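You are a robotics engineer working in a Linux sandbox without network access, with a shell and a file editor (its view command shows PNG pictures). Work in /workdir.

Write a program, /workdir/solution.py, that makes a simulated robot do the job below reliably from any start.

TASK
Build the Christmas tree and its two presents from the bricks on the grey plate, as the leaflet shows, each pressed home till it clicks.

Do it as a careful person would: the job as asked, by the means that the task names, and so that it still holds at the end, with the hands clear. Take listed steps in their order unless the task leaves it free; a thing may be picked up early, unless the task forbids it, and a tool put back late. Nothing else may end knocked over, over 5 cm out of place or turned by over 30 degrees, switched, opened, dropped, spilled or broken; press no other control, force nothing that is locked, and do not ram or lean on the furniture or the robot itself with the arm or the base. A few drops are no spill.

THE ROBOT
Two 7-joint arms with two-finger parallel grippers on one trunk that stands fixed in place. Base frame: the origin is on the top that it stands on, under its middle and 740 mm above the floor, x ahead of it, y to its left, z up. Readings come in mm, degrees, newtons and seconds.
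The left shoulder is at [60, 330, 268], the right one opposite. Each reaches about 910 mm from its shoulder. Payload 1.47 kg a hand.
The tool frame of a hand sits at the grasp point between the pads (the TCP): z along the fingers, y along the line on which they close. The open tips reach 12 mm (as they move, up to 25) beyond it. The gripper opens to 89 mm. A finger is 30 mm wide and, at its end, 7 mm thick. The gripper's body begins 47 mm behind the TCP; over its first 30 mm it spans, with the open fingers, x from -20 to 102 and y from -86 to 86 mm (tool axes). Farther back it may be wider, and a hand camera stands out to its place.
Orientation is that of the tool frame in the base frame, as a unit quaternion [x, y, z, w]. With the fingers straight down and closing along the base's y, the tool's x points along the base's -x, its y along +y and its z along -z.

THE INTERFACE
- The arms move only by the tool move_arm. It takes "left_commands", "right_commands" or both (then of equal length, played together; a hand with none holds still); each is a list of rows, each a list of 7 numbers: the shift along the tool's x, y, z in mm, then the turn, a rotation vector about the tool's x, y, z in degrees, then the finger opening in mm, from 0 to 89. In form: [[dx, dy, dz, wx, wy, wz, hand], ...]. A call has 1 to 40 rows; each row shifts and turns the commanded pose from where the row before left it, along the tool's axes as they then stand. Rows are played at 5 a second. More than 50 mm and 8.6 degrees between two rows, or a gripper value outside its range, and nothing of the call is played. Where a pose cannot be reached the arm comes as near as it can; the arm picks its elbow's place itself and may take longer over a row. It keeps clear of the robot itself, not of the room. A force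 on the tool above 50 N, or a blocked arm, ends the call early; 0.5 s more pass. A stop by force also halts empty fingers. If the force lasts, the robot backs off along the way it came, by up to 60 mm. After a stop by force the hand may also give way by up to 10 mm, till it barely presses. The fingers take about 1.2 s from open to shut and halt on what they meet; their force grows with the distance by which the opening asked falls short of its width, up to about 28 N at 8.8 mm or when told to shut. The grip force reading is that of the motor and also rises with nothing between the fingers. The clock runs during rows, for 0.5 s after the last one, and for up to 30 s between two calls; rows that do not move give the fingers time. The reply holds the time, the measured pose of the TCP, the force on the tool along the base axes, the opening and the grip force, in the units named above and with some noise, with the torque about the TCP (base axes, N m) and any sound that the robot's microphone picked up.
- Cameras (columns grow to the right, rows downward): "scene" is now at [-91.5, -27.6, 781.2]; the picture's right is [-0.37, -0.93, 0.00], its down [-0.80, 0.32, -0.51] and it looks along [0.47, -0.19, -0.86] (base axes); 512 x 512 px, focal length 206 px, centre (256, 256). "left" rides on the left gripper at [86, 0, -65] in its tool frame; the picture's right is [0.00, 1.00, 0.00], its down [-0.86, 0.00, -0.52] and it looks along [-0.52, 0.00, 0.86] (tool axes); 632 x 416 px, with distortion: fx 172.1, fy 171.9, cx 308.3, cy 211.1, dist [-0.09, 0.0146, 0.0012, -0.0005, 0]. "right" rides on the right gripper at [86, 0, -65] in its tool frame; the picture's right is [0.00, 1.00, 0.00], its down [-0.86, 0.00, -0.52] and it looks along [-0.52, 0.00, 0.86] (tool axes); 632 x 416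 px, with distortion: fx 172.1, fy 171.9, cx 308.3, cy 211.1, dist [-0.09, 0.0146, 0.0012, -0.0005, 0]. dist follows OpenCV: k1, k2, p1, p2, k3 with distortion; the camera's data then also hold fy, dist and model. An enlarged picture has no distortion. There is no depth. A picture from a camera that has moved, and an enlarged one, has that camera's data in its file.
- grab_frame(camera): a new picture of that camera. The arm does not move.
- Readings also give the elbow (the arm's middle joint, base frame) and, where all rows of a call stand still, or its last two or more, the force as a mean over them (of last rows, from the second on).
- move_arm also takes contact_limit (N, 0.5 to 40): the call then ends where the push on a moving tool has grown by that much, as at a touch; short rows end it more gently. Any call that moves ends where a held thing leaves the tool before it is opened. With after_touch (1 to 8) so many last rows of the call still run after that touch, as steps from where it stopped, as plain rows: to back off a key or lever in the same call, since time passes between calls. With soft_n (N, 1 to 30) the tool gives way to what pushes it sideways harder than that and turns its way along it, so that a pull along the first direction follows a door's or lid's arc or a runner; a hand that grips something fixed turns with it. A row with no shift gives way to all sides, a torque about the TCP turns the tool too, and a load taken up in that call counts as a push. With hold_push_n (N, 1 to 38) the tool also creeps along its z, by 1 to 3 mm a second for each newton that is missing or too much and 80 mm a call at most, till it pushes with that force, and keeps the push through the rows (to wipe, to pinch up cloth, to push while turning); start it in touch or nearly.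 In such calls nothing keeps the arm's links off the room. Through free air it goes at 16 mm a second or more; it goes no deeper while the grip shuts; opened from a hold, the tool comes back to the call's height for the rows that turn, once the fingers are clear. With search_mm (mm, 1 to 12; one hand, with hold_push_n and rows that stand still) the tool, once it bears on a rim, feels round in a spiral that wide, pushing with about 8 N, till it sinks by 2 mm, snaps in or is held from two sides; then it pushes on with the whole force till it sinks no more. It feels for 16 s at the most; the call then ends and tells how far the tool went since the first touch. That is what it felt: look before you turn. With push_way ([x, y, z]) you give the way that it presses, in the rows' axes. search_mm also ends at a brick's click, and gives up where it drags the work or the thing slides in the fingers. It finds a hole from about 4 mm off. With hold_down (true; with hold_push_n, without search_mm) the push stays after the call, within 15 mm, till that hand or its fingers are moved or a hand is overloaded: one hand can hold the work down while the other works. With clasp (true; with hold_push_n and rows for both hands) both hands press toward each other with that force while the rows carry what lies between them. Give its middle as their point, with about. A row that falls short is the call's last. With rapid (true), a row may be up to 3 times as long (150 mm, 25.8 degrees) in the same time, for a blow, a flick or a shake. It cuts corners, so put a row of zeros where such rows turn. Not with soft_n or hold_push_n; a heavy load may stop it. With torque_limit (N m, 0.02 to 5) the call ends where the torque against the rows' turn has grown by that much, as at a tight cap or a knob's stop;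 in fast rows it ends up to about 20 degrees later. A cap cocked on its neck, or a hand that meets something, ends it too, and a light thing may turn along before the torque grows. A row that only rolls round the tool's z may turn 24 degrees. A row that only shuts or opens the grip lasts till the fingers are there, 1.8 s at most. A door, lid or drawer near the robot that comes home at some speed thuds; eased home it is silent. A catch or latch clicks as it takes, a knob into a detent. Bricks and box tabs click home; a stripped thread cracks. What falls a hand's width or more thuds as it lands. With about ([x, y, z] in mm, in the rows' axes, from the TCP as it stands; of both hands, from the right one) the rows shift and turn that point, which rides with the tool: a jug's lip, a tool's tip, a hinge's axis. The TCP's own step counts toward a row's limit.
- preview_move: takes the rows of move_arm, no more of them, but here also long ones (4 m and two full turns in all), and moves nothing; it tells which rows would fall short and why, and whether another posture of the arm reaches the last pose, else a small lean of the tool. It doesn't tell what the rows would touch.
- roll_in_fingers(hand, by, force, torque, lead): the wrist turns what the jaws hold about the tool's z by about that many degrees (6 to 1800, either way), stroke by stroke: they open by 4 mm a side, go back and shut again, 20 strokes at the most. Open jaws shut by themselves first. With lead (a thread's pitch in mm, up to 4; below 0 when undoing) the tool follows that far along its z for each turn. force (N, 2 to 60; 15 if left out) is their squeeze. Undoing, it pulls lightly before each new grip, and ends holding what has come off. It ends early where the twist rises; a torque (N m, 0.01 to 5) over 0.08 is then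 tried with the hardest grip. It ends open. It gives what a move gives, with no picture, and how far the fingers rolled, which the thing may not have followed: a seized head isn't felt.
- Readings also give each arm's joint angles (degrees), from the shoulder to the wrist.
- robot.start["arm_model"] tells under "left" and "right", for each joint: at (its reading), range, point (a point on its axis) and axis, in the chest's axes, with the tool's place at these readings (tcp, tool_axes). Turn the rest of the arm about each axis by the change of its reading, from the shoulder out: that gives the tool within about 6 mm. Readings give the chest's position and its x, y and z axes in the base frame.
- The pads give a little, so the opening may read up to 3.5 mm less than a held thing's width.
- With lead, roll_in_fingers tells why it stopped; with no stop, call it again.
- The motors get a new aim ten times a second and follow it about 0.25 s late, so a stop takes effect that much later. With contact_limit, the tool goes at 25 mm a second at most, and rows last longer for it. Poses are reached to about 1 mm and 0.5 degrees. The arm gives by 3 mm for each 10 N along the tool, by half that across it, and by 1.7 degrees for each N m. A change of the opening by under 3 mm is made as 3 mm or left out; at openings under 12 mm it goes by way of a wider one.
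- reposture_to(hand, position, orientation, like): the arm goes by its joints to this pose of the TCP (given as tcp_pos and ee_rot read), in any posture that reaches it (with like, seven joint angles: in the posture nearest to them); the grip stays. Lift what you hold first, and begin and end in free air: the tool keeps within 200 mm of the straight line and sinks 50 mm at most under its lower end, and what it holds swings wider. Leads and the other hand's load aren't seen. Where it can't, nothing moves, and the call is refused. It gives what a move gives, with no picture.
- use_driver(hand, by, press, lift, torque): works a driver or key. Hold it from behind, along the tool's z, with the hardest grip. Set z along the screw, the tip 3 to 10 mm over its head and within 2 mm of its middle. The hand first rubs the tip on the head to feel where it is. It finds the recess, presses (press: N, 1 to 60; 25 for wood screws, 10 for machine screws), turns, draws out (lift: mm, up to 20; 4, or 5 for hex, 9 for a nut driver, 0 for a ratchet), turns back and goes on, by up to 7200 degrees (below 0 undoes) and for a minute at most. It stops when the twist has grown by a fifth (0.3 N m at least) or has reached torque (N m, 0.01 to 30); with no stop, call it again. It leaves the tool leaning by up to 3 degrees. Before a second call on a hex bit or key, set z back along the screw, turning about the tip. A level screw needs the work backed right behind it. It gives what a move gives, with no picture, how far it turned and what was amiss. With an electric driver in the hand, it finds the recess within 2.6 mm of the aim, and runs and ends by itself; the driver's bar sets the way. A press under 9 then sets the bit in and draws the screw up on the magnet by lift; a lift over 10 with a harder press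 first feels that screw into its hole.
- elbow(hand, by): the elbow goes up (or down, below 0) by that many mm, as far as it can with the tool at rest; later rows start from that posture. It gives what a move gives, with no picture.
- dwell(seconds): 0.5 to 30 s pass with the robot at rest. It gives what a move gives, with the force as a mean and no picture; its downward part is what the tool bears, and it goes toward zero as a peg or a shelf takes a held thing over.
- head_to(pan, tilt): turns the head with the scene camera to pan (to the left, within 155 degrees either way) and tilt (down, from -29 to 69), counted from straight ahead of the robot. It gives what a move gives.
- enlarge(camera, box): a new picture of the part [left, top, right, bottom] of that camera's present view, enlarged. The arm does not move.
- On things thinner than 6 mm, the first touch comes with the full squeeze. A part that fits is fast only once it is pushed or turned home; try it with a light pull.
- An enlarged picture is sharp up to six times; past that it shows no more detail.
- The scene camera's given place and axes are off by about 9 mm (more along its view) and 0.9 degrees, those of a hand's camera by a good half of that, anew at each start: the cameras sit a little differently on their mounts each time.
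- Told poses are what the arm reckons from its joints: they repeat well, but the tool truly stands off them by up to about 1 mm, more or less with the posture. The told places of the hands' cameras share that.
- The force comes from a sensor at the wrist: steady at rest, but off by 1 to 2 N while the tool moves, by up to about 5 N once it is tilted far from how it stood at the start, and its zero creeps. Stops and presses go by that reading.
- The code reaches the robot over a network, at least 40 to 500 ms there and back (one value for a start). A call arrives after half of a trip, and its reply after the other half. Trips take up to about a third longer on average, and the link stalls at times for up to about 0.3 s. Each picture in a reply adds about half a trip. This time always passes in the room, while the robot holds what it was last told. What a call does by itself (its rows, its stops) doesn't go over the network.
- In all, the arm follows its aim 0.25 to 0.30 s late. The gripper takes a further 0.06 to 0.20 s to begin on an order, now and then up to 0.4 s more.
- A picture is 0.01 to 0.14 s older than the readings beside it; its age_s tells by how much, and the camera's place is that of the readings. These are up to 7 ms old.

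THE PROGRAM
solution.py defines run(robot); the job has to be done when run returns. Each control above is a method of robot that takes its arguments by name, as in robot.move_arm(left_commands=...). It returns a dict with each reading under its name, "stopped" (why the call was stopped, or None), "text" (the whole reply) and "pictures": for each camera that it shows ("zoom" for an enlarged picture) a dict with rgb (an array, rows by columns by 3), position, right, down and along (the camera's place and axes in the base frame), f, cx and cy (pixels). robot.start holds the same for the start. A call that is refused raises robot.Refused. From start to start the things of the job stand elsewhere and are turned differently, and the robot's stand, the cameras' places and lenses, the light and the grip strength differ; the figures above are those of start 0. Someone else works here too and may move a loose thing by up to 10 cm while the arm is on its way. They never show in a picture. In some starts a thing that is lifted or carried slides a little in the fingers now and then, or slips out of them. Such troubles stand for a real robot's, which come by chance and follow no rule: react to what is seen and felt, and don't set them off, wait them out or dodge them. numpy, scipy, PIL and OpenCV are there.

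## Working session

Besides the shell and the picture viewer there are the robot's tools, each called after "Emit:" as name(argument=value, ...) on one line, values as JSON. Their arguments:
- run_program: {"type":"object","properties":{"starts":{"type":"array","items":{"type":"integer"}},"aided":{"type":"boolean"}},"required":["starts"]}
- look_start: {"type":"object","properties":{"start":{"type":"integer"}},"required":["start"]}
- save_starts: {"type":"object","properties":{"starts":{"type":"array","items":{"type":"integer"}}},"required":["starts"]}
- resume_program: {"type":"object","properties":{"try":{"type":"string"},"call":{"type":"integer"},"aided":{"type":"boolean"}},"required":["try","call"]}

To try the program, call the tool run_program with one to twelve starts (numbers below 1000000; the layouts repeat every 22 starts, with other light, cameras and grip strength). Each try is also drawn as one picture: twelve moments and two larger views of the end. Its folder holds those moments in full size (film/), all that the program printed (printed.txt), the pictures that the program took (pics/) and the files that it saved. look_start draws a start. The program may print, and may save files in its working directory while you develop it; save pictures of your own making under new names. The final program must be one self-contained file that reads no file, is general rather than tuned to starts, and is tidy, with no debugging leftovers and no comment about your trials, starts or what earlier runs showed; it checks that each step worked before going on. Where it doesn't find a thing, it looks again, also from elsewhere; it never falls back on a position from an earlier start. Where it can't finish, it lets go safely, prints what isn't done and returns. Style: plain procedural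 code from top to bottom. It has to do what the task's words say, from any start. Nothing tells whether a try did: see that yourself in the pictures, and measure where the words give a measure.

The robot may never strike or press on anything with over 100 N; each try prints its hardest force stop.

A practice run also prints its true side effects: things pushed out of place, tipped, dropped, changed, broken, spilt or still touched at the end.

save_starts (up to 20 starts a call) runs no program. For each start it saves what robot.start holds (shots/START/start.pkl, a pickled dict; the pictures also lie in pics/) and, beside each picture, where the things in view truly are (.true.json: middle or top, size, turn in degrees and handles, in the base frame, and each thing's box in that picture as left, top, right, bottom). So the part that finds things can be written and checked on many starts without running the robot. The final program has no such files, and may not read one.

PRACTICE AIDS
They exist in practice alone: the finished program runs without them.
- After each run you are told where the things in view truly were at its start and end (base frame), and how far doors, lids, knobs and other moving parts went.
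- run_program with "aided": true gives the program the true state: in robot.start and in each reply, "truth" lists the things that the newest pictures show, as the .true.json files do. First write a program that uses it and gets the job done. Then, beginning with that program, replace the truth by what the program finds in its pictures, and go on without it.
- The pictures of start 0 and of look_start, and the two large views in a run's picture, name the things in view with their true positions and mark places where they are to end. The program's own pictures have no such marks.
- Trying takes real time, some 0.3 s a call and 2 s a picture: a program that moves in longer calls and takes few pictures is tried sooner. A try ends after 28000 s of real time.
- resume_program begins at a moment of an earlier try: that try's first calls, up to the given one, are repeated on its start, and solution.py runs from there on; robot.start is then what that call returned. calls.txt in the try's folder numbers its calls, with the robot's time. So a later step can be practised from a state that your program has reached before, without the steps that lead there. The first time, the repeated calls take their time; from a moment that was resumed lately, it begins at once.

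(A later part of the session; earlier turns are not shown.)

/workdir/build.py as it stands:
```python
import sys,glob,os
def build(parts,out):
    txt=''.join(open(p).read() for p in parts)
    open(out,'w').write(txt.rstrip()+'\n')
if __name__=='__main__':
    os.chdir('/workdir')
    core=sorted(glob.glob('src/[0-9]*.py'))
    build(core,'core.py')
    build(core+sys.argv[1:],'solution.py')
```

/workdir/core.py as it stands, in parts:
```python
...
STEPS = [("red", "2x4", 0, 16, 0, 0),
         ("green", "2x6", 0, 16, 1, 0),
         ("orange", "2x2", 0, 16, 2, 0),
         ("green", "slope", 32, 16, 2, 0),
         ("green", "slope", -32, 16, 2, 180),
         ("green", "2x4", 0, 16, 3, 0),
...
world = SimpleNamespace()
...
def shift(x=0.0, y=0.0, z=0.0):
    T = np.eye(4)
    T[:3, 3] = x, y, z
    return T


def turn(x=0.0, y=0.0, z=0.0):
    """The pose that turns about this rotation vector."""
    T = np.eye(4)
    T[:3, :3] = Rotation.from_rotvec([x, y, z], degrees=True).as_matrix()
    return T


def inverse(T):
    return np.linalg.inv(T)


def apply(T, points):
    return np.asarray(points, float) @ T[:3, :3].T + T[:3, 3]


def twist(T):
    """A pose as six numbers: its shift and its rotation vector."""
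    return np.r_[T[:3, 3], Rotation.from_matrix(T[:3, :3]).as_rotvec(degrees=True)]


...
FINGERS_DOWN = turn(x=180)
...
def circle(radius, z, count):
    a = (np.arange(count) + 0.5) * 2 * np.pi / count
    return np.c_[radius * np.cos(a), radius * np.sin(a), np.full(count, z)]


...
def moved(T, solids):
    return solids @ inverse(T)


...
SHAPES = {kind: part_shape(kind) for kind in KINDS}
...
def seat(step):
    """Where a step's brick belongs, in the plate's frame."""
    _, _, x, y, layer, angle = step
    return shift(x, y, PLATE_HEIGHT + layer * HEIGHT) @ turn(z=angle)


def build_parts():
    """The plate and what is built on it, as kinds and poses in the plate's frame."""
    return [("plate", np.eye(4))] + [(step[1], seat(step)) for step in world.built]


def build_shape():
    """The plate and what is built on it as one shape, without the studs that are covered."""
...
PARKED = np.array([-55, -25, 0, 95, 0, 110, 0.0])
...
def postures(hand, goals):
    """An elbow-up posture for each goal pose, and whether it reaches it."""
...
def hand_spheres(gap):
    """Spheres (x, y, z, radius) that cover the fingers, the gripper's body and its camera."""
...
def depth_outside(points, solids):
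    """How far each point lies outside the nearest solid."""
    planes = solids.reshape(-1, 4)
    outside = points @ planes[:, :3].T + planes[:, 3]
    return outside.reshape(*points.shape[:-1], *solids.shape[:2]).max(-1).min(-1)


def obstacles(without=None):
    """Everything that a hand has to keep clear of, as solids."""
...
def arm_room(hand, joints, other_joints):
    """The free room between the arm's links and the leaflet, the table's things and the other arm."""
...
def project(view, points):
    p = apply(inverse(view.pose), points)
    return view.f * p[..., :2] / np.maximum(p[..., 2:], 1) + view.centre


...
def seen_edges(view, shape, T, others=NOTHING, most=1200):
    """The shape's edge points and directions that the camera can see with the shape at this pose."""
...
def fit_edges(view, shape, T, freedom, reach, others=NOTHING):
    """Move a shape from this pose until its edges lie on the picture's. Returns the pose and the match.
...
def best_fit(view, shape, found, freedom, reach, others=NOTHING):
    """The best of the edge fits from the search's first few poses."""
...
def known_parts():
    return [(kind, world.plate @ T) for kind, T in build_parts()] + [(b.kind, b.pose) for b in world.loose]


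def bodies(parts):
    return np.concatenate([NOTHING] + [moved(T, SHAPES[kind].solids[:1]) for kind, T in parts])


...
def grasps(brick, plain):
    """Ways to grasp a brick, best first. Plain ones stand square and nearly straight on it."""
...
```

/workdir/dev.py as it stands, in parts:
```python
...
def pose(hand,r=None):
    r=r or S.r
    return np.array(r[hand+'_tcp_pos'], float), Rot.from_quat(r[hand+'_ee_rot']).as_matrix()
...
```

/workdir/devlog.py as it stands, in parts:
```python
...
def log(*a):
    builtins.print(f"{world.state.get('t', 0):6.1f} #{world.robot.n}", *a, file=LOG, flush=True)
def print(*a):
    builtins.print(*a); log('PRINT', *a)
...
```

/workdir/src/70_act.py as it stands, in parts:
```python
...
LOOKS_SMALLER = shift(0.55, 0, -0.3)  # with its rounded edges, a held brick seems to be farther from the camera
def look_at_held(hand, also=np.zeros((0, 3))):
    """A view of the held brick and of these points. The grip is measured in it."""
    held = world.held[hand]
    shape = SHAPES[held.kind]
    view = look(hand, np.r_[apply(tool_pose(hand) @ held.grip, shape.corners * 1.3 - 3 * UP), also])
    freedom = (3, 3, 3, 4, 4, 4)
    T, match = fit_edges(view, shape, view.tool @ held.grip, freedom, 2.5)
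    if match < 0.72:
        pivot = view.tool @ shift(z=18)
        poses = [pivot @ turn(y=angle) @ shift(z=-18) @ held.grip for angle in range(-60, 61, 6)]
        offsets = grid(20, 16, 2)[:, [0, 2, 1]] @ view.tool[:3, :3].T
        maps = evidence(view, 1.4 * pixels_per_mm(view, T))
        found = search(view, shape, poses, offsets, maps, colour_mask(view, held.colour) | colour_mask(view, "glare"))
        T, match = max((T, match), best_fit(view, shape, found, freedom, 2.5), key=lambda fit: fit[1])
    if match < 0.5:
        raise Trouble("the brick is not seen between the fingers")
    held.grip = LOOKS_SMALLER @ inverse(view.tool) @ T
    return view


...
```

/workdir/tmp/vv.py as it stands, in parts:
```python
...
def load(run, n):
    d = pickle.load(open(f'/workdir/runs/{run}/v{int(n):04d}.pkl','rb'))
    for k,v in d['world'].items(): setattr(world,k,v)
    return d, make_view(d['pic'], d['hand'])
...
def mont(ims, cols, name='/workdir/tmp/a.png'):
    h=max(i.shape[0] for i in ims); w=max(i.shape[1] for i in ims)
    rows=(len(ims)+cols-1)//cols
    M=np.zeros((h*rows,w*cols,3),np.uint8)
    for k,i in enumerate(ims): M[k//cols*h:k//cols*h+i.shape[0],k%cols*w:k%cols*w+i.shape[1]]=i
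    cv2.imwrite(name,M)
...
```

```bash
cd /workdir && cat > lg.sh <<'EOF'
#!/bin/bash
# lg.sh run from_call [to_call]
awk -v a=${2:-0} -v b=${3:-99999} '{n=substr($2,2)+0; if (n>=a && n<=b) print}' runs/$1/log.txt | grep -v "${4:-find_again}" | sed -e 's/  */ /g' -e 's/ ([0-9.]*s)$//' | cut -c1-220
EOF
chmod +x lg.sh; ./lg.sh 021_start7 80; echo; ./lg.sh 021_start6 120 999 'identify\|find_again'
```

```text
 108.3 #81 look_at_held [-0.12 0.39 32.42 -0.23 -0.19 -0.28] 0.85 gap 31.5
 109.9 #83 locate_build [ 482.2 -205.8 9.7 -0.1 0.2] 0.86
 110.9 #85 sight off [ 0.52 0.18 20.45 -0.04 0.05 0.26] m [0.85, 0.9] grip [-0.31 0.41 32.53 -0.21 -0.3 -0.31] plate [ 482.2 -205.7 9.8 -0.1 0.2]
 112.2 #87 sight off [ 0.11 -0.5 7.21 -0.08 0.08 0.25] m [0.85, 0.88] grip [-0.3 0.44 32.56 -0.26 -0.28 -0.32] plate [ 482.1 -205.8 9.6 -0. 0.2]
 113.1 #89 sight off [ 0.23 -0.46 7.45 -0.06 0.08 0.26] m [0.85, 0.89] grip [-0.31 0.44 32.56 -0.26 -0.28 -0.34] plate [ 482.1 -205.8 9.6 -0. 0.2]
 116.2 #91 touch_down True [-0.03 0.13 3.35 -0.06 0.2 0.38]
 120.5 #94 move_arm {'hold_push_n': 23.8} stopped: None heard: click {} [[0.2, -0.6, 22.7]]
 125.7 #96 press 28 click True grip force 27.5
 125.7 #97 sight off [ 0.02 -0.09 0.01 -0.12 0.21 0.02] m [0.85, 0.9] grip [-0.36 0.43 32.45 -0.21 -0.45 -0.44] plate [ 482.1 -205.6 9.6 0.2 0.3]
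 125.7 #97 press_held True
 127.9 #100 locate_build [ 482.3 -205.7 9.8 0.2 0.2] 0.87
 127.9 #100 height_over_seat -0.23090560100498195 [0.76, 0.77]
 127.9 #100 build_step DONE ('green', '2x6')
 127.9 #100 plan_pick right orange 2x2 [ 331.5 -136. 8.2 -3.6 0.8] grip [ 0. 0. 32.63 -0. -0. -0. ] gap 48 cost 0.0 q [ 35. -14. 0. 155. 1. 38. 38.]
 130.7 #103 plan_pick right orange 2x2 [ 333.5 -134.2 9.4 -3.9 0.2] grip [ 0. -0. 32.63 0. 0. 0. ] gap 48 cost 0.0 q [ 36. -13. 0. 154. 0. 39. 39.]
 136.3 #108 look_at_held [-0.57 0.41 32.51 -0.1 -0.72 -1. ] 0.81 gap 31.5
 138.6 #111 locate_build [ 482.3 -205.6 10. 0.2 0.3] 0.84
 139.5 #113 sight off [ 0.59 -0.14 20.54 -0.28 -0.28 -0.08] m [0.84, 0.87] grip [-0.65 0.54 32.5 -0.34 -0.52 -1.18] plate [ 482.3 -205.7 9.7 0.2 0.3]
 140.8 #115 sight off [ 1.02 0.24 7.31 -0.37 -0.47 -0.2 ] m [0.84, 0.86] grip [-0.2 0.61 32.2 -0.42 -0.34 -1.06] plate [ 482.1 -205.8 9.5 0.2 0.3]
 141.8 #117 sight off [ 0.62 0.19 7.14 -0.07 -0.04 -0.15] m [0.85, 0.87] grip [-0.26 0.57 32.24 -0.35 -0.34 -1.09] plate [ 482.3 -205.8 9.7 0.2 0.2]
 144.8 #119 touch_down True [ 0.32 -0.12 3.44 -0.07 -0.04 -0.15]
 147.0 #121 move_arm {'hold_push_n': 16.8} stopped: None heard: click {} [[-0.5, -0.9, 17.7]]
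 154.4 #124 press 28 click True grip force 27.4
 154.4 #125 sight off [ 0.02 -0.31 0.06 -0.44 0.13 0.29] m [0.82, 0.87] grip [-0.7 0.71 32. -0.88 -1.45 -0.98] plate [ 482.3 -205.8 9.6 -0.1 0.3]
 154.4 #125 press_held True
 156.8 #128 locate_build [ 482. -205.7 9.4 -0.1 0.3] 0.87
 156.8 #128 height_over_seat -0.29225574810286037 [0.75, 0.75]
 156.8 #128 build_step DONE ('orange', '2x2')
 156.8 #128 plan_pick right green slope [ 367.8 -222.1 9.3 152.8 0.8] grip [ 3. -0. 32.63 0. 0. -180. ] gap 48 cost 1.0 q [ 19. -15. 0. 156. 1. 40. 46.]
 159.7 #131 plan_pick right green slope [ 368.7 -222.6 9.2 152.6 0.3] grip [ 3. -0. 32.63 0. 0. -180. ] gap 48 cost 1.0 q [ 19. -15. 0. 156. 0. 40. 46.]
 165.0 #136 look_at_held [ 3.25 0.43 32.2 1.54 0.51 179.22] 0.82 gap 31.5
 170.8 #139 locate_build [ 482.1 -205.6 9.9 -0.1 0.2] 0.86
 171.8 #141 sight off [ 0.43 -0.36 36.12 0.11 -1.11 0.24] m [0.75, 0.86] grip [ 3.34 0.54 31.62 -0.49 0.2 179.01] plate [ 482.1 -205.6 9.9 -0. 0.2]
 172.7 #143 sight off [ 0.26 0.04 36.34 -0.16 -0.26 -0.43] m [0.76, 0.87] grip [ 3.44 0.41 31.51 -1.05 0.17 179.65] plate [ 481.9 -205.5 9.8 -0.1 0.1]
 174.6 #145 sight off [-0.97 -2.29 2.85 -1.82 39.44 -3.07] m [0.72, 0.86] grip [ 4.39 -1.92 35.74 -59.2 2.42 -167.14] plate [ 481.8 -205.7 9.9 -0.1 0.1]
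 177.1 #147 search_build [ 475.6 -204.9 9.7 1.2 0.5] 0.75
 177.1 #147 sight off [10.84 -0.8 7.01 0.6 10.97 0.87] m [0.75, 0.75] grip [ 4.32 -1.13 40.24 -75.87 0.98 -162.62] plate [ 475.6 -204.9 9.7 1.2 0.5]
 178.9 #149 look_at_held TROUBLE the brick is not seen between the fingers
 178.9 #149 sight TROUBLE the brick is not seen between the fingers
 178.9 #149 build_step TROUBLE the brick is not seen between the fingers
 178.9 #149 PRINT With the green slope brick: the brick is not seen between the fingers.
 180.4 #150 put_down TROUBLE there is no place to put the brick down
 180.4 #150 PRINT Stopping: there is no place to put the brick down.
 180.4 #150 PRINT Not built in: the green slope brick.
 180.4 #150 PRINT Not built in: the green slope brick.
 180.4 #150 PRINT Not built in: the green 2x4 brick.
 180.4 #150 PRINT Not built in: the green slope brick.
 180.4 #150 PRINT Not built in: the green slope brick.
 180.4 #150 PRINT Not built in: the green 2x2 brick.
 180.4 #150 PRINT Not built in: the yellow round brick.
 180.4 #150 PRINT Not built in: the red 2x2 brick.
 180.4 #150 PRINT Not built in: the blue 2x2 brick.

 145.8 #120 sight off [ 0.29 0.39 7.01 0.2 -0.3 -0.1 ] m [0.79, 0.89] grip [ 0.03 0.09 32.55 -0.45 0.77 -90.5 ] plate [518.1 204.5 9.7 179.6 0.1]
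 148.8 #122 touch_down True [ 0.42 0.16 3.51 0.19 0.06 -89.99]
 151.0 #124 move_arm {'hold_push_n': 16.8} stopped: None heard: click {} [[-0.8, 0.6, 17.0]]
 158.3 #127 press 28 click True grip force 27.8
 158.3 #128 sight off [-0.15 0.12 -0.14 -0.1 0.14 0.18] m [0.76, 0.86] grip [ -0.18 0.06 32.39 0.16 0.3 -90.38] plate [518. 204.5 9.8 179.3 0.1]
 158.3 #128 press_held True
 160.7 #131 locate_build [517.9 204.2 10. 179.3 0.2] 0.85
 160.7 #131 height_over_seat 0.36444874758605983 [0.86, 0.86]
 160.7 #131 build_step DONE ('orange', '2x2')
 160.7 #131 plan_pick left green slope [384.7 197.1 9.9 177.5 0.7] grip [ 3. 0. 32.63 -0. -0. 180. ] gap 48 cost 1.0 q [ 22. -11. 0. 151. 1. 40. 19.]
 164.2 #134 plan_pick left green slope [384.5 197.2 9.8 177.5 1. ] grip [ 3. -0. 32.63 -0. -0. 180. ] gap 48 cost 1.0 q [ 22. -10. 0. 151. 1. 40. 19.]
 168.6 #138 move_arm {} stopped: stopped in row 3 (left hand): the held thing left the tool; the commanded pose is now the measured one heard: None {} [[-0.1, 0.4, 0.0]]
 170.2 #138 build_step TROUBLE lifting the brick failed: stopped in row 3 (left hand): the held thing left the tool; the commanded pose is now the measured one
 170.2 #138 PRINT With the green slope brick: lifting the brick failed: stopped in row 3 (left hand): the held thing left the tool; the commanded pose is now the measured one.
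 175.3 #143 search_build [517.8 204.1 10.7 179.4 0.3] 0.86
 175.3 #153 survey 9 missing {}
 175.3 #153 plan_pick left green slope [385.7 196.3 9.6 177.6 0.8] grip [ 3. 0. 32.63 -0. 0. -180. ] gap 48 cost 1.0 q [ 22. -10. 0. 151. 1. 40. 19.]
 188.3 #156 plan_pick left green slope [386.1 197.4 9.8 177.5 0.8] grip [ 3. -0. 32.63 0. -0. 180. ] gap 48 cost 1.0 q [ 22. -10. 0. 151. 1. 40. 19.]
 194.2 #161 look_at_held [ 3.72 -0.19 31.92 -0.08 0.11 -179.6 ] 0.87 gap 31.6
 195.5 #163 locate_build [517.7 204.3 9.8 179.3 0.3] 0.86
 196.4 #165 sight off [-0.05 -0.25 35.89 0.11 0.53 -0.11] m [0.79, 0.88] grip [ 3.94 -0.21 31.76 -1.02 0.24 -179.24] plate [517.9 204.3 9.8 179.2 0.2]
 198.3 #167 sight off [-1.96 2.32 3.5 -0.02 40.94 -0.52] m [0.72, 0.88] grip [ 5.48 2. 35.16 -63.61 0.32 -167.01] plate [518. 204.5 10.1 179.2 0. ]
 199.9 #168 build_step TROUBLE the brick met something on its way down
 199.9 #168 PRINT With the green slope brick: the brick met something on its way down.
 201.0 #169 put_down TROUBLE there is no place to put the brick down
 201.0 #169 PRINT Stopping: there is no place to put the brick down.
 201.0 #169 PRINT Not built in: the green slope brick.
 201.0 #169 PRINT Not built in: the green slope brick.
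 201.0 #169 PRINT Not built in: the green 2x4 brick.
 201.0 #169 PRINT Not built in: the green slope brick.
 201.0 #169 PRINT Not built in: the green slope brick.
 201.0 #169 PRINT Not built in: the green 2x2 brick.
 201.0 #169 PRINT Not built in: the yellow round brick.
 201.0 #169 PRINT Not built in: the red 2x2 brick.
 201.0 #169 PRINT Not built in: the blue 2x2 brick.
```

```bash
cd /workdir && python3 build.py devlog.py && python3 tmp/vv.py -o 021_start7 139 143 145 021_start6 163 165 167 2>&1 | tail -3
```

```text
(no output)
```

View /workdir/tmp/a.png

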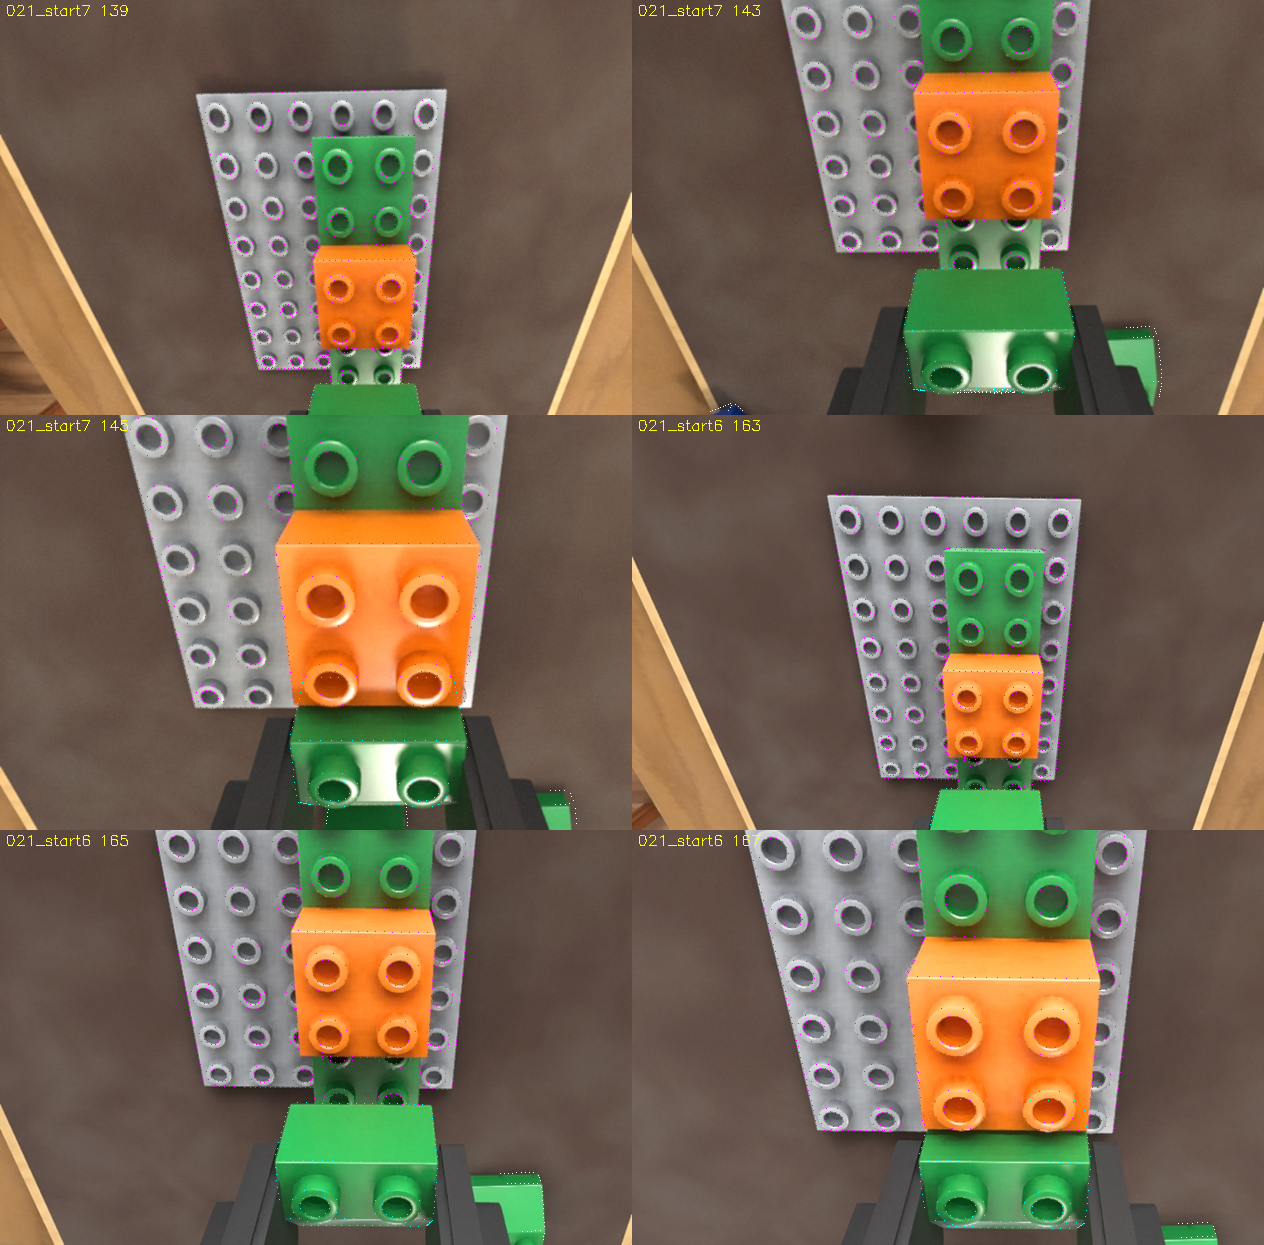

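```bash
cd /workdir && python3 - <<'EOF'
s=open('src/70_act.py').read()
s=s.replace('''    freedom = (3, 3, 3, 4, 4, 4)
    T, match = fit_edges(view, shape, view.tool @ held.grip, freedom, 2.5)
    if match < 0.72:
''','''    freedom, others = (3, 3, 3, 4, 4, 4), bodies(known_parts()[1:])
    T, match = fit_edges(view, shape, view.tool @ inverse(LOOKS_SMALLER) @ held.grip, freedom, 2, others)
    if match < 0.68:
''').replace('''        T, match = max((T, match), best_fit(view, shape, found, freedom, 2.5), key=lambda fit: fit[1])
''','''        slid, better = best_fit(view, shape, found, freedom, 2.5, others)
        if better > match + 0.08:
            T, match = slid, better
''')
open('src/70_act.py','w').write(s)
EOF
python3 build.py devlog.py
```

```text
(no output)
```

Emit:
run_program(starts=[7,6])

```text
start 7: the program ran to its end; ended at 472 s after 370 calls; force stops 0; side effects: brick tree is still touched; picture: runs/022_start7/film.png
truly, at the start (base frame, mm): grey base plate middle [482.0, -206.0, 15.0], turned 0.0 degrees; red two-by-four brick middle [217.0, -332.0, 22.0], turned -178.0 degrees; green two-by-six brick middle [649.0, -271.0, 22.0], turned 1.0 degrees; orange two-by-two brick middle [333.0, -134.0, 22.0], turned 176.0 degrees; green two-by-two sloped brick middle [369.0, -223.0, 22.0], turned 152.0 degrees; green two-by-two sloped brick middle [265.0, -133.0, 22.0], turned -178.0 degrees; green two-by-four brick middle [750.0, -346.0, 22.0], turned 164.0 degrees; green two-by-two sloped brick middle [615.0, -198.0, 22.0], turned -3.0 degrees; green two-by-two sloped brick middle [613.0, -131.0, 22.0], turned -178.0 degrees; green two-by-two brick middle [171.0, -207.0, 22.0], turned 87.0 degrees; yellow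 round brick middle [121.0, -161.0, 12.0], turned 178.0 degrees; blue two-by-two brick middle [669.0, -339.0, 22.0], turned -64.0 degrees; red two-by-two brick middle [306.0, -267.0, 22.0], turned 93.0 degrees; brick tree leaflet middle [379.0, 119.0, 133.0], turned -8.0 degrees; brick board middle [480.0, -205.0, 5.0], turned 0.0 degrees
truly, at the end (base frame, mm): grey base plate middle [482.0, -206.0, 15.0], turned -2.0 degrees; red two-by-four brick middle [483.0, -190.0, 28.0], turned 178.0 degrees; green two-by-six brick middle [483.0, -190.0, 47.0], turned -2.0 degrees; orange two-by-two brick middle [483.0, -190.0, 67.0], turned 178.0 degrees; green two-by-two sloped brick middle [515.0, -192.0, 67.0], turned -2.0 degrees; green two-by-two sloped brick middle [467.0, -190.0, 105.0], turned 178.0 degrees; green two-by-four brick middle [483.0, -190.0, 86.0], turned 178.0 degrees; green two-by-two sloped brick middle [451.0, -189.0, 67.0], turned 178.0 degrees; green two-by-two sloped brick middle [499.0, -191.0, 105.0], turned -2.0 degrees; green two-by-two brick middle [483.0, -191.0, 124.0], turned 88.0 degrees; yellow round brick middle [123.0, -157.0, 88.0], turned 179.0 degrees; blue two-by-two brick middle [669.0, -339.0, 22.0], turned -64.0 degrees; red two-by-two brick middle [306.0, -267.0, 22.0], turned 93.0 degrees; brick board middle [480.0, -205.0, 5.0], turned 0.0 degrees; brick tree leaflet middle [379.0, 119.0, 133.0], turned -8.0 degrees
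With the green 2x2 brick: there is no clear way for the arm.
With the yellow round brick: there is no clear way for the arm.
Stopping: there is no clear way for the arm.
Not built in: the yellow round brick.
Not built in: the red 2x2 brick.
Not built in: the blue 2x2 brick.

start 6: the program ran to its end; ended at 799 s after 588 calls; force stops 0; side effects: none; picture: runs/022_start6/film.png
truly, at the start (base frame, mm): grey base plate middle [518.0, 206.0, 15.0], turned 180.0 degrees; red two-by-four brick middle [902.0, 242.0, 12.0], turned -165.0 degrees; green two-by-six brick middle [351.0, 271.0, 22.0], turned -179.0 degrees; orange two-by-two brick middle [669.0, 94.0, 22.0], turned 69.0 degrees; green two-by-two sloped brick middle [732.0, 194.0, 22.0], turned -116.0 degrees; green two-by-two sloped brick middle [735.0, 133.0, 22.0], turned 2.0 degrees; green two-by-four brick middle [312.0, 340.0, 22.0], turned -121.0 degrees; green two-by-two sloped brick middle [385.0, 198.0, 22.0], turned 177.0 degrees; green two-by-two sloped brick middle [387.0, 131.0, 22.0], turned 2.0 degrees; green two-by-two brick middle [825.0, 208.0, 22.0], turned 53.0 degrees; yellow round brick middle [768.0, 332.0, 22.0], turned 22.0 degrees; blue two-by-two brick middle [218.0, 243.0, 22.0], turned 42.0 degrees; red two-by-two brick middle [639.0, 210.0, 22.0], turned 6.0 degrees; brick tree leaflet middle [634.0, -103.0, 133.0], turned -180.0 degrees; brick board middle [520.0, 205.0, 5.0], turned 180.0 degrees
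truly, at the end (base frame, mm): grey base plate middle [520.0, 206.0, 15.0], turned 178.0 degrees; red two-by-four brick middle [519.0, 190.0, 28.0], turned 178.0 degrees; green two-by-six brick middle [519.0, 190.0, 47.0], turned 178.0 degrees; orange two-by-two brick middle [519.0, 190.0, 67.0], turned 88.0 degrees; green two-by-two sloped brick middle [503.0, 190.0, 105.0], turned 179.0 degrees; green two-by-two sloped brick middle [535.0, 189.0, 105.0], turned -2.0 degrees; green two-by-four brick middle [519.0, 190.0, 86.0], turned 178.0 degrees; green two-by-two sloped brick middle [487.0, 191.0, 67.0], turned 178.0 degrees; green two-by-two sloped brick middle [551.0, 189.0, 67.0], turned -2.0 degrees; green two-by-two brick middle [520.0, 190.0, 124.0], turned 88.0 degrees; yellow round brick middle [519.0, 189.0, 143.0], turned -2.0 degrees; blue two-by-two brick middle [218.0, 243.0, 22.0], turned 42.0 degrees; red two-by-two brick middle [653.0, 204.0, 22.0], turned 0.0 degrees
With the red 2x2 brick: the brick could not be taken squarely.
With the red 2x2 brick: the brick could not be taken squarely.
Not built in: the red 2x2 brick.
Not built in: the blue 2x2 brick.
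```

```bash
cd /workdir && cat > seated.sh <<'EOF'
#!/bin/bash
for r in "$@"; do echo $r; grep -A1 "press 28" runs/$r/log.txt | grep -v "^--" | sed -e 's/  */ /g' -e 's/ plate .*//' -e 's/grip force.*//' | paste - - | cut -c1-170; done
EOF
chmod +x seated.sh; ./seated.sh 022_start7 022_start6; ./lg.sh 022_start7 290 999 'identify\|find_again\|sight\|search_build'; echo; ./lg.sh 022_start6 395 450 'identify\|find_again\|sight'
```

```text
022_start7
 97.4 #69 press 28 click True 	 97.4 #70 sight off [ 0.03 -0.08 0.03 -0.07 0.18 0.13] m [0.86, 0.9] grip [ 1.03 0.54 32.26 -0.79 0.17 -0.56]
 125.7 #96 press 28 click True 	 125.7 #97 sight off [ 0.02 -0.07 -0.03 -0.05 0.23 0.1 ] m [0.87, 0.89] grip [ 0.14 0.3 32.5 0.37 -0.45 -0.61]
 156.4 #124 press 28 click True 	 156.4 #125 sight off [-0.56 -0.25 -0.33 -0.42 0.37 0.28] m [0.84, 0.86] grip [ 0.41 0.59 32.55 -0.62 -0.81 -1.02]
 190.3 #154 press 28 click False 	 190.3 #155 sight off [ 1.52 0.16 4.18 0.48 -0.05 -0.01] m [0.78, 0.87] grip [ 3.5 0.84 35.69 -2.2 1.22 178.55]
 204.6 #166 press 28 click True 	 204.6 #167 sight off [-0.38 0.56 0.59 0.82 -0.78 0.83] m [0.81, 0.86] grip [ 4.03 0.95 35.07 -2.38 1.67 178.36]
 240.3 #195 press 28 click True 	 240.3 #196 sight off [-0.85 -0.34 -0.53 -1.04 0.18 0.82] m [0.84, 0.88] grip [-3.4 0.96 36.73 -1.64 -0.02 -1.73]
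 272.4 #222 press 28 click True 	 272.4 #223 sight off [ 0.11 -0.1 -0.06 0.09 -0.32 0.06] m [0.86, 0.8] grip [ 0.13 0.4 33.08 -0.42 0.2 179.36]
 305.4 #251 press 28 click True 	 305.4 #252 sight off [ 0.24 0.18 -0.16 0.36 -0.21 0.9 ] m [0.78, 0.87] grip [ 0.15 0.52 32.23 0.43 -0.77 178.47]
 335.8 #278 press 28 click True 	 335.8 #279 sight off [-0.73 -0.24 -0.27 0.07 0.45 -0.14] m [0.87, 0.86] grip [-3.17 0.5 31.54 0.49 1.81 -0.25]
 447.0 #352 press 28 click True 	 447.0 #353 sight off [-0.01 -0.17 -0.42 -0.16 0.43 0.34] m [0.81, 0.84] grip [ 0.08 0.4 32.37 0.22 -0.95 -1.04]
022_start6
 99.3 #73 press 28 click True 	 99.3 #74 sight off [-0.14 -0.05 -0.03 -0.06 0.16 0.04] m [0.78, 0.91] grip [-0.46 0.13 32.41 0.07 0.15 -0.06]
 128.9 #100 press 28 click True 	 128.9 #101 sight off [ 0.07 0.03 0.04 0.08 -0.54 -0.06] m [0.83, 0.9] grip [ 0.34 0.1 32.32 1.46 -0.01 -179.97]
 157.8 #127 press 28 click True 	 157.8 #128 sight off [-0.22 0.19 -0.19 -0.19 0.35 0.22] m [0.75, 0.85] grip [ -0.53 0.31 32.49 -0.27 -0.28 -90.54]
 187.5 #156 press 28 click True 	 187.5 #157 sight off [ 0.83 -0.15 -0.61 -0.01 -0.79 -0.1 ] m [0.76, 0.88] grip [ 2.41 -0.24 32.67 1.46 1.61 -179.92]
 217.3 #185 press 28 click False 	 217.3 #186 sight off [ 1.04 -0.66 3.12 -0.86 1.25 0.06] m [0.73, 0.87] grip [-2.41 0.51 32.48 -2. -0.29 -0.97]
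 231.7 #197 press 28 click False 	 231.7 #198 sight off [ 1.37 -0.53 3.31 -1.16 0.87 -0.71] m [0.76, 0.87] grip [-2.34 0.69 31.91 -3.05 -0.82 -1.21]
 246.1 #209 press 28 click False 	 246.1 #210 sight off [ 1.39 -1.28 3.44 -1.18 1.03 0.48] m [0.75, 0.88] grip [-2.38 0.61 31.51 -2.53 -1.36 -1.62]
 260.0 #221 press 28 click False 	 260.0 #222 sight off [ 0.95 -0.18 3.5 -1.82 1.08 -0.71] m [0.8, 0.88] grip [-2.47 1. 30.99 -3.85 -2.21 -1.94]
 274.4 #233 press 28 click False 	 274.4 #234 sight off [ 1.07 0.11 3.34 -1.61 1.16 -0.65] m [0.77, 0.88] grip [-2.67 0.97 31.01 -3.82 -2.48 -1.68]
 288.9 #245 press 28 click True 	 288.9 #246 sight off [-1.2 -0.21 -0.92 -0.7 0.92 0.24] m [0.74, 0.87] grip [-3.2 0.73 30.98 -3.2 -3.6 -1.13]
 318.9 #272 press 28 click True 	 318.9 #273 sight off [-0.14 -0.03 0.07 0.07 0.11 -0.06] m [0.75, 0.87] grip [ 5.88 0.23 34.44 -0.55 12.29 -0.22]
 349.2 #299 press 28 click True 	 349.2 #300 sight off [ 0.21 -0.41 0.09 -0.61 -0.11 -0.92] m [0.74, 0.88] grip [ 0.26 -0.23 32. 0.13 0.45 -178.92]
 380.2 #326 press 28 click False 	 380.2 #327 sight off [ 0.83 -0.91 3.54 0.41 1.43 1.23] m [0.8, 0.83] grip [-3.18 0. 31.51 1.1 -1.18 0.17]
 394.6 #338 press 28 click True 	 394.6 #339 sight off [-1.23 -0.55 -0.83 -1.46 3.7 1.39] m [0.81, 0.82] grip [-4.59 0.55 31.39 -1.48 -4.74 -1.58]
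 425.4 #365 press 28 click True 	 425.4 #366 sight off [ 0.31 -0.1 -0.32 0.29 -0.21 -0.59] m [0.77, 0.78] grip [ 4.19 -0.13 37.44 10.66 -10.09 -89.02]
 455.5 #392 press 28 click True 	 455.5 #393 search_build [519.5 204.6 9.5 178.4 0. ] 0.86 (0.3s)
 372.4 #299 calibrate left [-5.31 -0.75 -4.77 -0.62 0.07 0.71] [ 482.4 -206.9 10.2 -2.7 0.2]
 374.6 #300 build_step TROUBLE there is no clear way for the arm
 374.6 #300 PRINT With the green 2x2 brick: there is no clear way for the arm.
 383.5 #312 survey 4 missing {}
 383.5 #312 plan_pick right green 2x2 [ 167.9 -207.7 6.1 -2.5 0.3] grip [14. -0. 35.02 -0. 30. 0. ] gap 48 cost 9.8 q [ 24. -20. 0. 161. 15. 67. 18.]
 393.7 #315 plan_pick right green 2x2 [ 169.6 -206.4 9.1 -2.5 0.6] grip [14. -0. 35.02 0. 30. 0. ] gap 48 cost 9.8 q [ 24. -20. 0. 160. 15. 68. 18.]
 409.7 #320 look_at_held [15.3 0.4 33.84 -0.38 29.93 -0.85] 0.9 gap 31.5
 412.8 #323 look_at_held [15.42 0.44 33.8 -0.49 30.05 -0.82] 0.87 gap 31.5
 419.3 #327 put_down [ 347.6 -182.5 10. 30. 0. ]
 419.3 #327 plan_pick right green 2x2 [ 347.6 -182.5 10. 30. 0. ] grip [-0. 0. 32.63 0. 0. -0. ] gap 48 cost 0.0 q [ 27. -16. 0. 157. -0. 40. -3.]
 422.1 #330 plan_pick right green 2x2 [ 347.4 -182.5 9.6 29.7 0.4] grip [-0. 0. 32.63 -0. -0. -0. ] gap 48 cost 0.0 q [ 27. -16. 0. 156. 0. 40. -3.]
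 427.7 #335 look_at_held [ 0.38 0.21 32.61 0.8 -0.45 -0.41] 0.86 gap 31.5
 431.0 #339 locate_build [ 482.3 -206.1 9.8 -1.5 0.2] 0.77
 437.5 #347 touch_down True [-0.43 -0.28 4.06 0.07 -0.05 0.22]
 439.7 #349 move_arm {'hold_push_n': 16.8} stopped: None heard: click {} [[-1.5, -0.6, 17.5]]
 447.0 #352 press 28 click True grip force 28.0
 447.0 #353 press_held True
 449.4 #356 locate_build [ 482.3 -205.9 10.4 -1.6 0.3] 0.79
 449.4 #356 height_over_seat -0.5825031218413378 [0.83, 0.83]
 449.4 #356 build_step DONE ('green', '2x2')
 449.4 #356 plan_pick left yellow round [ 117.8 -160.2 -0.8 88.6 1.2] grip [ -5.54 -0. 35.05 18.82 0. -179.01] gap 39 cost 9.0 q [ 82. 8. 0. 135. 6. 26. -14.]
 464.9 #364 plan_pick left yellow round [ 121.2 -160.9 -0.8 87.8 0.6] grip [ -15.32 -0. 32.97 18.82 0. -179.01] gap 39 cost 13.3 q [ 82. 10. 0. 133. 4. 26. -13.]
 470.4 #369 look_at_held [-14.85 -0.31 32.81 -19.25 0.23 178.73] 0.78 gap 31.5
 470.4 #369 build_step TROUBLE there is no clear way for the arm
 470.4 #369 PRINT With the yellow round brick: there is no clear way for the arm.
 471.7 #370 put_down TROUBLE there is no clear way for the arm
 471.7 #370 PRINT Stopping: there is no clear way for the arm.
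 471.7 #370 PRINT Not built in: the yellow round brick.
 471.7 #370 PRINT Not built in: the red 2x2 brick.
 471.7 #370 PRINT Not built in: the blue 2x2 brick.

 458.2 #396 locate_build [519.7 204.2 10.1 178.4 0.1] 0.83
 458.2 #396 height_over_seat -0.005243085678509396 [0.79, 0.37]
 458.2 #396 build_step DONE ('yellow', 'round')
 458.2 #396 plan_pick left red 2x2 [638.7 208.7 10. 5.8 0.9] grip [ 0. -0. 32.63 0. -0. -0. ] gap 48 cost 0.0 q [11. 31. 0. 95. 1. 54. 17.]
 466.4 #400 plan_pick left red 2x2 [639.3 208.7 10.2 5.8 0.8] grip [-0. 0. 32.63 0. -0. -0. ] gap 48 cost 0.0 q [12. 32. 0. 95. 0. 54. 17.]
 476.5 #405 look_at_held [ 0.05 0.07 32.59 -0.03 0.39 0.29] 0.73 gap 31.6
 477.9 #407 look_at_held [ 0.06 0.04 32.76 0.01 1.14 0.36] 0.73 gap 31.6
 484.4 #411 put_down [652.4 203. 10. 0. 0. ]
 484.4 #411 plan_pick left red 2x2 [652.4 203. 10. 0. 0. ] grip [ 0. 0. 32.63 0. 0. 0. ] gap 48 cost 0.0 q [12. 33. 0. 92. 0. 55. 12.]
 492.2 #414 plan_pick left red 2x2 [651.8 202.9 9.9 0.2 0.8] grip [-0. 0. 32.63 -0. 0. 0. ] gap 48 cost 0.0 q [12. 34. 0. 91. 0. 56. 12.]
 502.6 #419 look_at_held [ 1.23 0.07 31.59 -0.14 0.69 0.22] 0.73 gap 31.6
 503.9 #421 look_at_held [ 1.26 0.08 31.63 -0.18 0.86 0.25] 0.73 gap 31.6
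 510.4 #425 put_down [652.4 203. 10. 0. 0. ]
 510.4 #425 plan_pick left red 2x2 [652.4 203. 10. 0. 0. ] grip [ 0. 0. 32.63 0. 0. 0. ] gap 48 cost 0.0 q [12. 33. 0. 92. 0. 55. 12.]
 517.8 #428 plan_pick left red 2x2 [651.6 203. 9.6 0.1 0.9] grip [ 0. 0. 32.63 0. 0. -0. ] gap 48 cost 0.0 q [12. 34. 0. 90. 0. 56. 12.]
 528.6 #433 look_at_held [ 0.68 0.14 31.44 -0.11 0.18 0.01] 0.76 gap 31.6
 530.0 #435 look_at_held [ 0.71 0.11 31.57 -0.09 0.93 0.1 ] 0.73 gap 31.6
 536.4 #439 put_down [652.4 203. 10. 0. 0. ]
 536.4 #439 plan_pick left red 2x2 [652.4 203. 10. 0. 0. ] grip [ 0. 0. 32.63 0. 0. 0. ] gap 48 cost 0.0 q [12. 33. 0. 92. 0. 55. 12.]
 544.0 #442 plan_pick left red 2x2 [651.8 202.9 9.7 0. 0.8] grip [ 0. 0. 32.63 -0. 0. -0. ] gap 48 cost 0.0 q [12. 34. 0. 90. 0. 56. 12.]
 555.3 #447 look_at_held [ 0.63 0.12 31.51 -0.01 0.44 -0.02] 0.78 gap 31.6
 556.8 #449 look_at_held [ 0.61 0.28 31.72 -0.45 1.26 -0.43] 0.78 gap 31.6
```

```bash
cd /workdir && cat > tmp/t13.py <<'EOF'
import sys; sys.path.insert(0,'/workdir/tmp')
from vv import *
np.set_printoptions(precision=1, suppress=True, linewidth=200)
d,v=load('022_start6',400)
hand='left'; step=STEPS[10]
b=[b for b in world.loose if b.colour=='red'][0]
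spheres = np.r_[hand_spheres(32), hand_spheres(40)]
for pitch in (0,12,-12,18,-18):
    o=[o for o in grasps(b,True) if abs(twist(inverse(o.tool)@b.pose@FINGERS_DOWN)[4]-pitch)<1][:1]
    if not o: continue
    grip=inverse(o[0].tool)@b.pose
    print(pitch,twist(grip@FINGERS_DOWN))
    for a in range(0,360,90):
        tool=world.plate@seat(step)@turn(z=a)@inverse(grip)
        for up in (0,45,90):
            t=shift(z=up)@tool
            r=depth_outside(apply(t,spheres[:,:3]),obstacles())-spheres[:,3]
            q,ok=postures(hand,t)
            print('  ',a,up,r.min().round(1),spheres[r.argmin()],ok,q[0].round(),arm_room(hand,q,PARKED))
EOF
python3 tmp/t13.py; python3 - <<'EOF'
import sys; sys.path.insert(0,'/workdir/tmp')
from vv import *
ims=[]
for run,n,k in (('022_start6',246,4),('022_start6',157,3),('022_start7',167,3),('022_start6',339,7)):
    d,v=load(run,n); h=world.held[d['hand']]
    T,m=fit_edges(v,build_shape(),world.plate,(4,4,2,.5,.5,3),3,moved(v.tool@h.grip,SHAPES[h.kind].solids))
    B=T@seat(STEPS[k]); s=4
    img=cv2.resize(d['pic']['rgb'][...,::-1],None,fx=s,fy=s,interpolation=cv2.INTER_CUBIC)
    p,_=seen_edges(v,SHAPES[h.kind],B,bodies((kk,T@at) for kk,at in build_parts()),3000)
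    px=(project(v,apply(B,p))+.5)*s-.5
    for x,y in px: cv2.circle(img,(round(x),round(y)),2,(255,0,255),-1)
    c=px.mean(0).astype(int); x0,y0=max(0,c[0]-400),max(0,min(c[1]-320,img.shape[0]-640))
    ims.append(img[y0:y0+640,x0:x0+800])
mont(ims,2)
EOF
```

```text
0 [ 0.  -0.  32.6  0.  -0.  -0. ]
   0 0 -12.9 [  0. -32. -22.  13.] [ True] [   9.   10.    3.  139.   -1.   31. -168.] [29.8]
   0 45 1.8 [ -7. -34.  14.   0.] [False] [   5.    3.    8.  137.   -1.   39. -168.] [74.8]
   0 90 5.2 [-16. -27.  24.   0.] [False] [  17.   -2.   -5.  135.   -0.   47. -168.] [119.8]
   90 0 -2.0 [   0.  -12. -148.   44.] [ True] [ 13.  10.  -0. 139.  -0.  31. -79.] [29.8]
   90 45 5.1 [  0. -32. -70.  27.] [ True] [ 13.   3.  -0. 137.  -0.  39. -79.] [74.8]
   90 90 16.2 [ 16.  -23.   10.6   0. ] [ True] [ 13.  -2.  -0. 135.  -0.  47. -79.] [119.8]
   180 0 -12.9 [  0.  32. -22.  13.] [ True] [ 13.  10.  -0. 139.  -0.  31.  11.] [29.8]
   180 45 1.8 [ 7. 34. 14.  0.] [ True] [ 13.   3.  -0. 137.  -0.  39.  11.] [74.8]
   180 90 5.2 [16. 27. 24.  0.] [ True] [ 13.  -2.  -0. 135.  -0.  47.  11.] [119.8]
   270 0 -2.0 [   0.   12. -148.   44.] [ True] [ 13.  10.  -0. 139.  -0.  31. 101.] [29.8]
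   270 45 5.1 [  0.  32. -70.  27.] [ True] [ 13.   3.  -0. 137.  -0.  39. 101.] [74.8]
   270 90 16.2 [-16.   23.   10.6   0. ] [ True] [ 13.  -2.  -0. 135.  -0.  47. 101.] [119.8]
12 [ 4.9  0.  32.1 -0.  12.  -0. ]
   0 0 -6.6 [  0.  -28.  -21.4  13. ] [ True] [  13.    6.   -0.  149.  -10.   13. -160.] [25.8]
   0 45 2.8 [ -7.  -30.   14.6   0. ] [ True] [  13.   -2.   -0.  148.   -7.   22. -163.] [70.6]
   0 90 5.2 [-16. -27.  24.   0.] [ True] [  13.   -9.   -0.  146.   -5.   31. -164.] [115.6]
   90 0 -23.9 [   0.  -22. -105.   34.] [ True] [ 18.  12.  -1. 135. -19.  37. -59.] [25.6]
   90 45 -11.3 [  0. -32. -70.  27.] [ True] [ 18.   6.  -1. 134. -17.  45. -62.] [70.6]
   90 90 11.8 [  0. -46. -36.  11.] [ True] [ 18.   1.  -0. 132. -15.  52. -64.] [115.6]
   180 0 -26.3 [  0.  32. -70.  27.] [ True] [ 12.  16.   0. 127.   3.  48.   8.] [25.6]
   180 45 -11.4 [  0.  32. -70.  27.] [ True] [ 12.  11.   0. 125.   2.  55.   8.] [70.6]
   180 90 5.2 [16. 27. 24.  0.] [ True] [ 12.   7.   0. 123.   2.  62.   9.] [115.6]
   270 0 0.8 [ 16.  -16.   24.6   0. ] [ True] [  8.  10.   1. 140.  23.  31.  78.] [25.8]
   270 45 13.2 [-16.   23.   24.6   0. ] [ True] [  8.   3.   1. 139.  19.  38.  81.] [70.6]
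   270 90 13.3 [-16.   16.   24.6   0. ] [ True] [  7.  -2.   0. 136.  17.  46.  84.] [115.6]
-12 [ -4.9  -0.   32.1   0.  -12.   -0. ]
   0 0 -26.3 [  0. -32. -70.  27.] [ True] [  -2.   17.   13.  127.   -2.   48. -168.] [25.6]
   0 45 -11.4 [  0. -32. -70.  27.] [ True] [  -7.   12.   19.  125.   -2.   55. -168.] [70.6]
   0 90 5.2 [-16. -27.  24.   0.] [False] [ -16.    8.   28.  123.   -1.   62. -168.] [115.6]
   90 0 0.8 [-16.  -16.   24.6   0. ] [ True] [   8.   10.    1.  140.   23.   31. -102.] [25.8]
   90 45 13.2 [ 16.  -23.   24.6   0. ] [ True] [  8.   3.   1. 139.  19.  38. -99.] [70.6]
   90 90 13.3 [ 16.  -16.   24.6   0. ] [ True] [  7.  -2.   0. 136.  17.  46. -96.] [115.6]
   180 0 -6.6 [  0.   28.  -21.4  13. ] [ True] [ 13.   6.  -0. 149. -10.  13.  20.] [25.8]
   180 45 2.8 [ 7.  30.  14.6  0. ] [ True] [ 13.  -2.  -0. 148.  -7.  22.  17.] [70.6]
   180 90 5.2 [16. 27. 24.  0.] [ True] [ 13.  -9.  -0. 146.  -5.  31.  16.] [115.6]
   270 0 -23.9 [   0.   22. -105.   34.] [ True] [ 18.  12.  -1. 135. -19.  37. 121.] [25.6]
   270 45 -11.3 [  0.  32. -70.  27.] [ True] [ 18.   6.  -1. 134. -17.  45. 118.] [70.6]
   270 90 11.8 [  0.  46. -36.  11.] [ True] [ 18.   1.  -0. 132. -15.  52. 116.] [115.6]
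```

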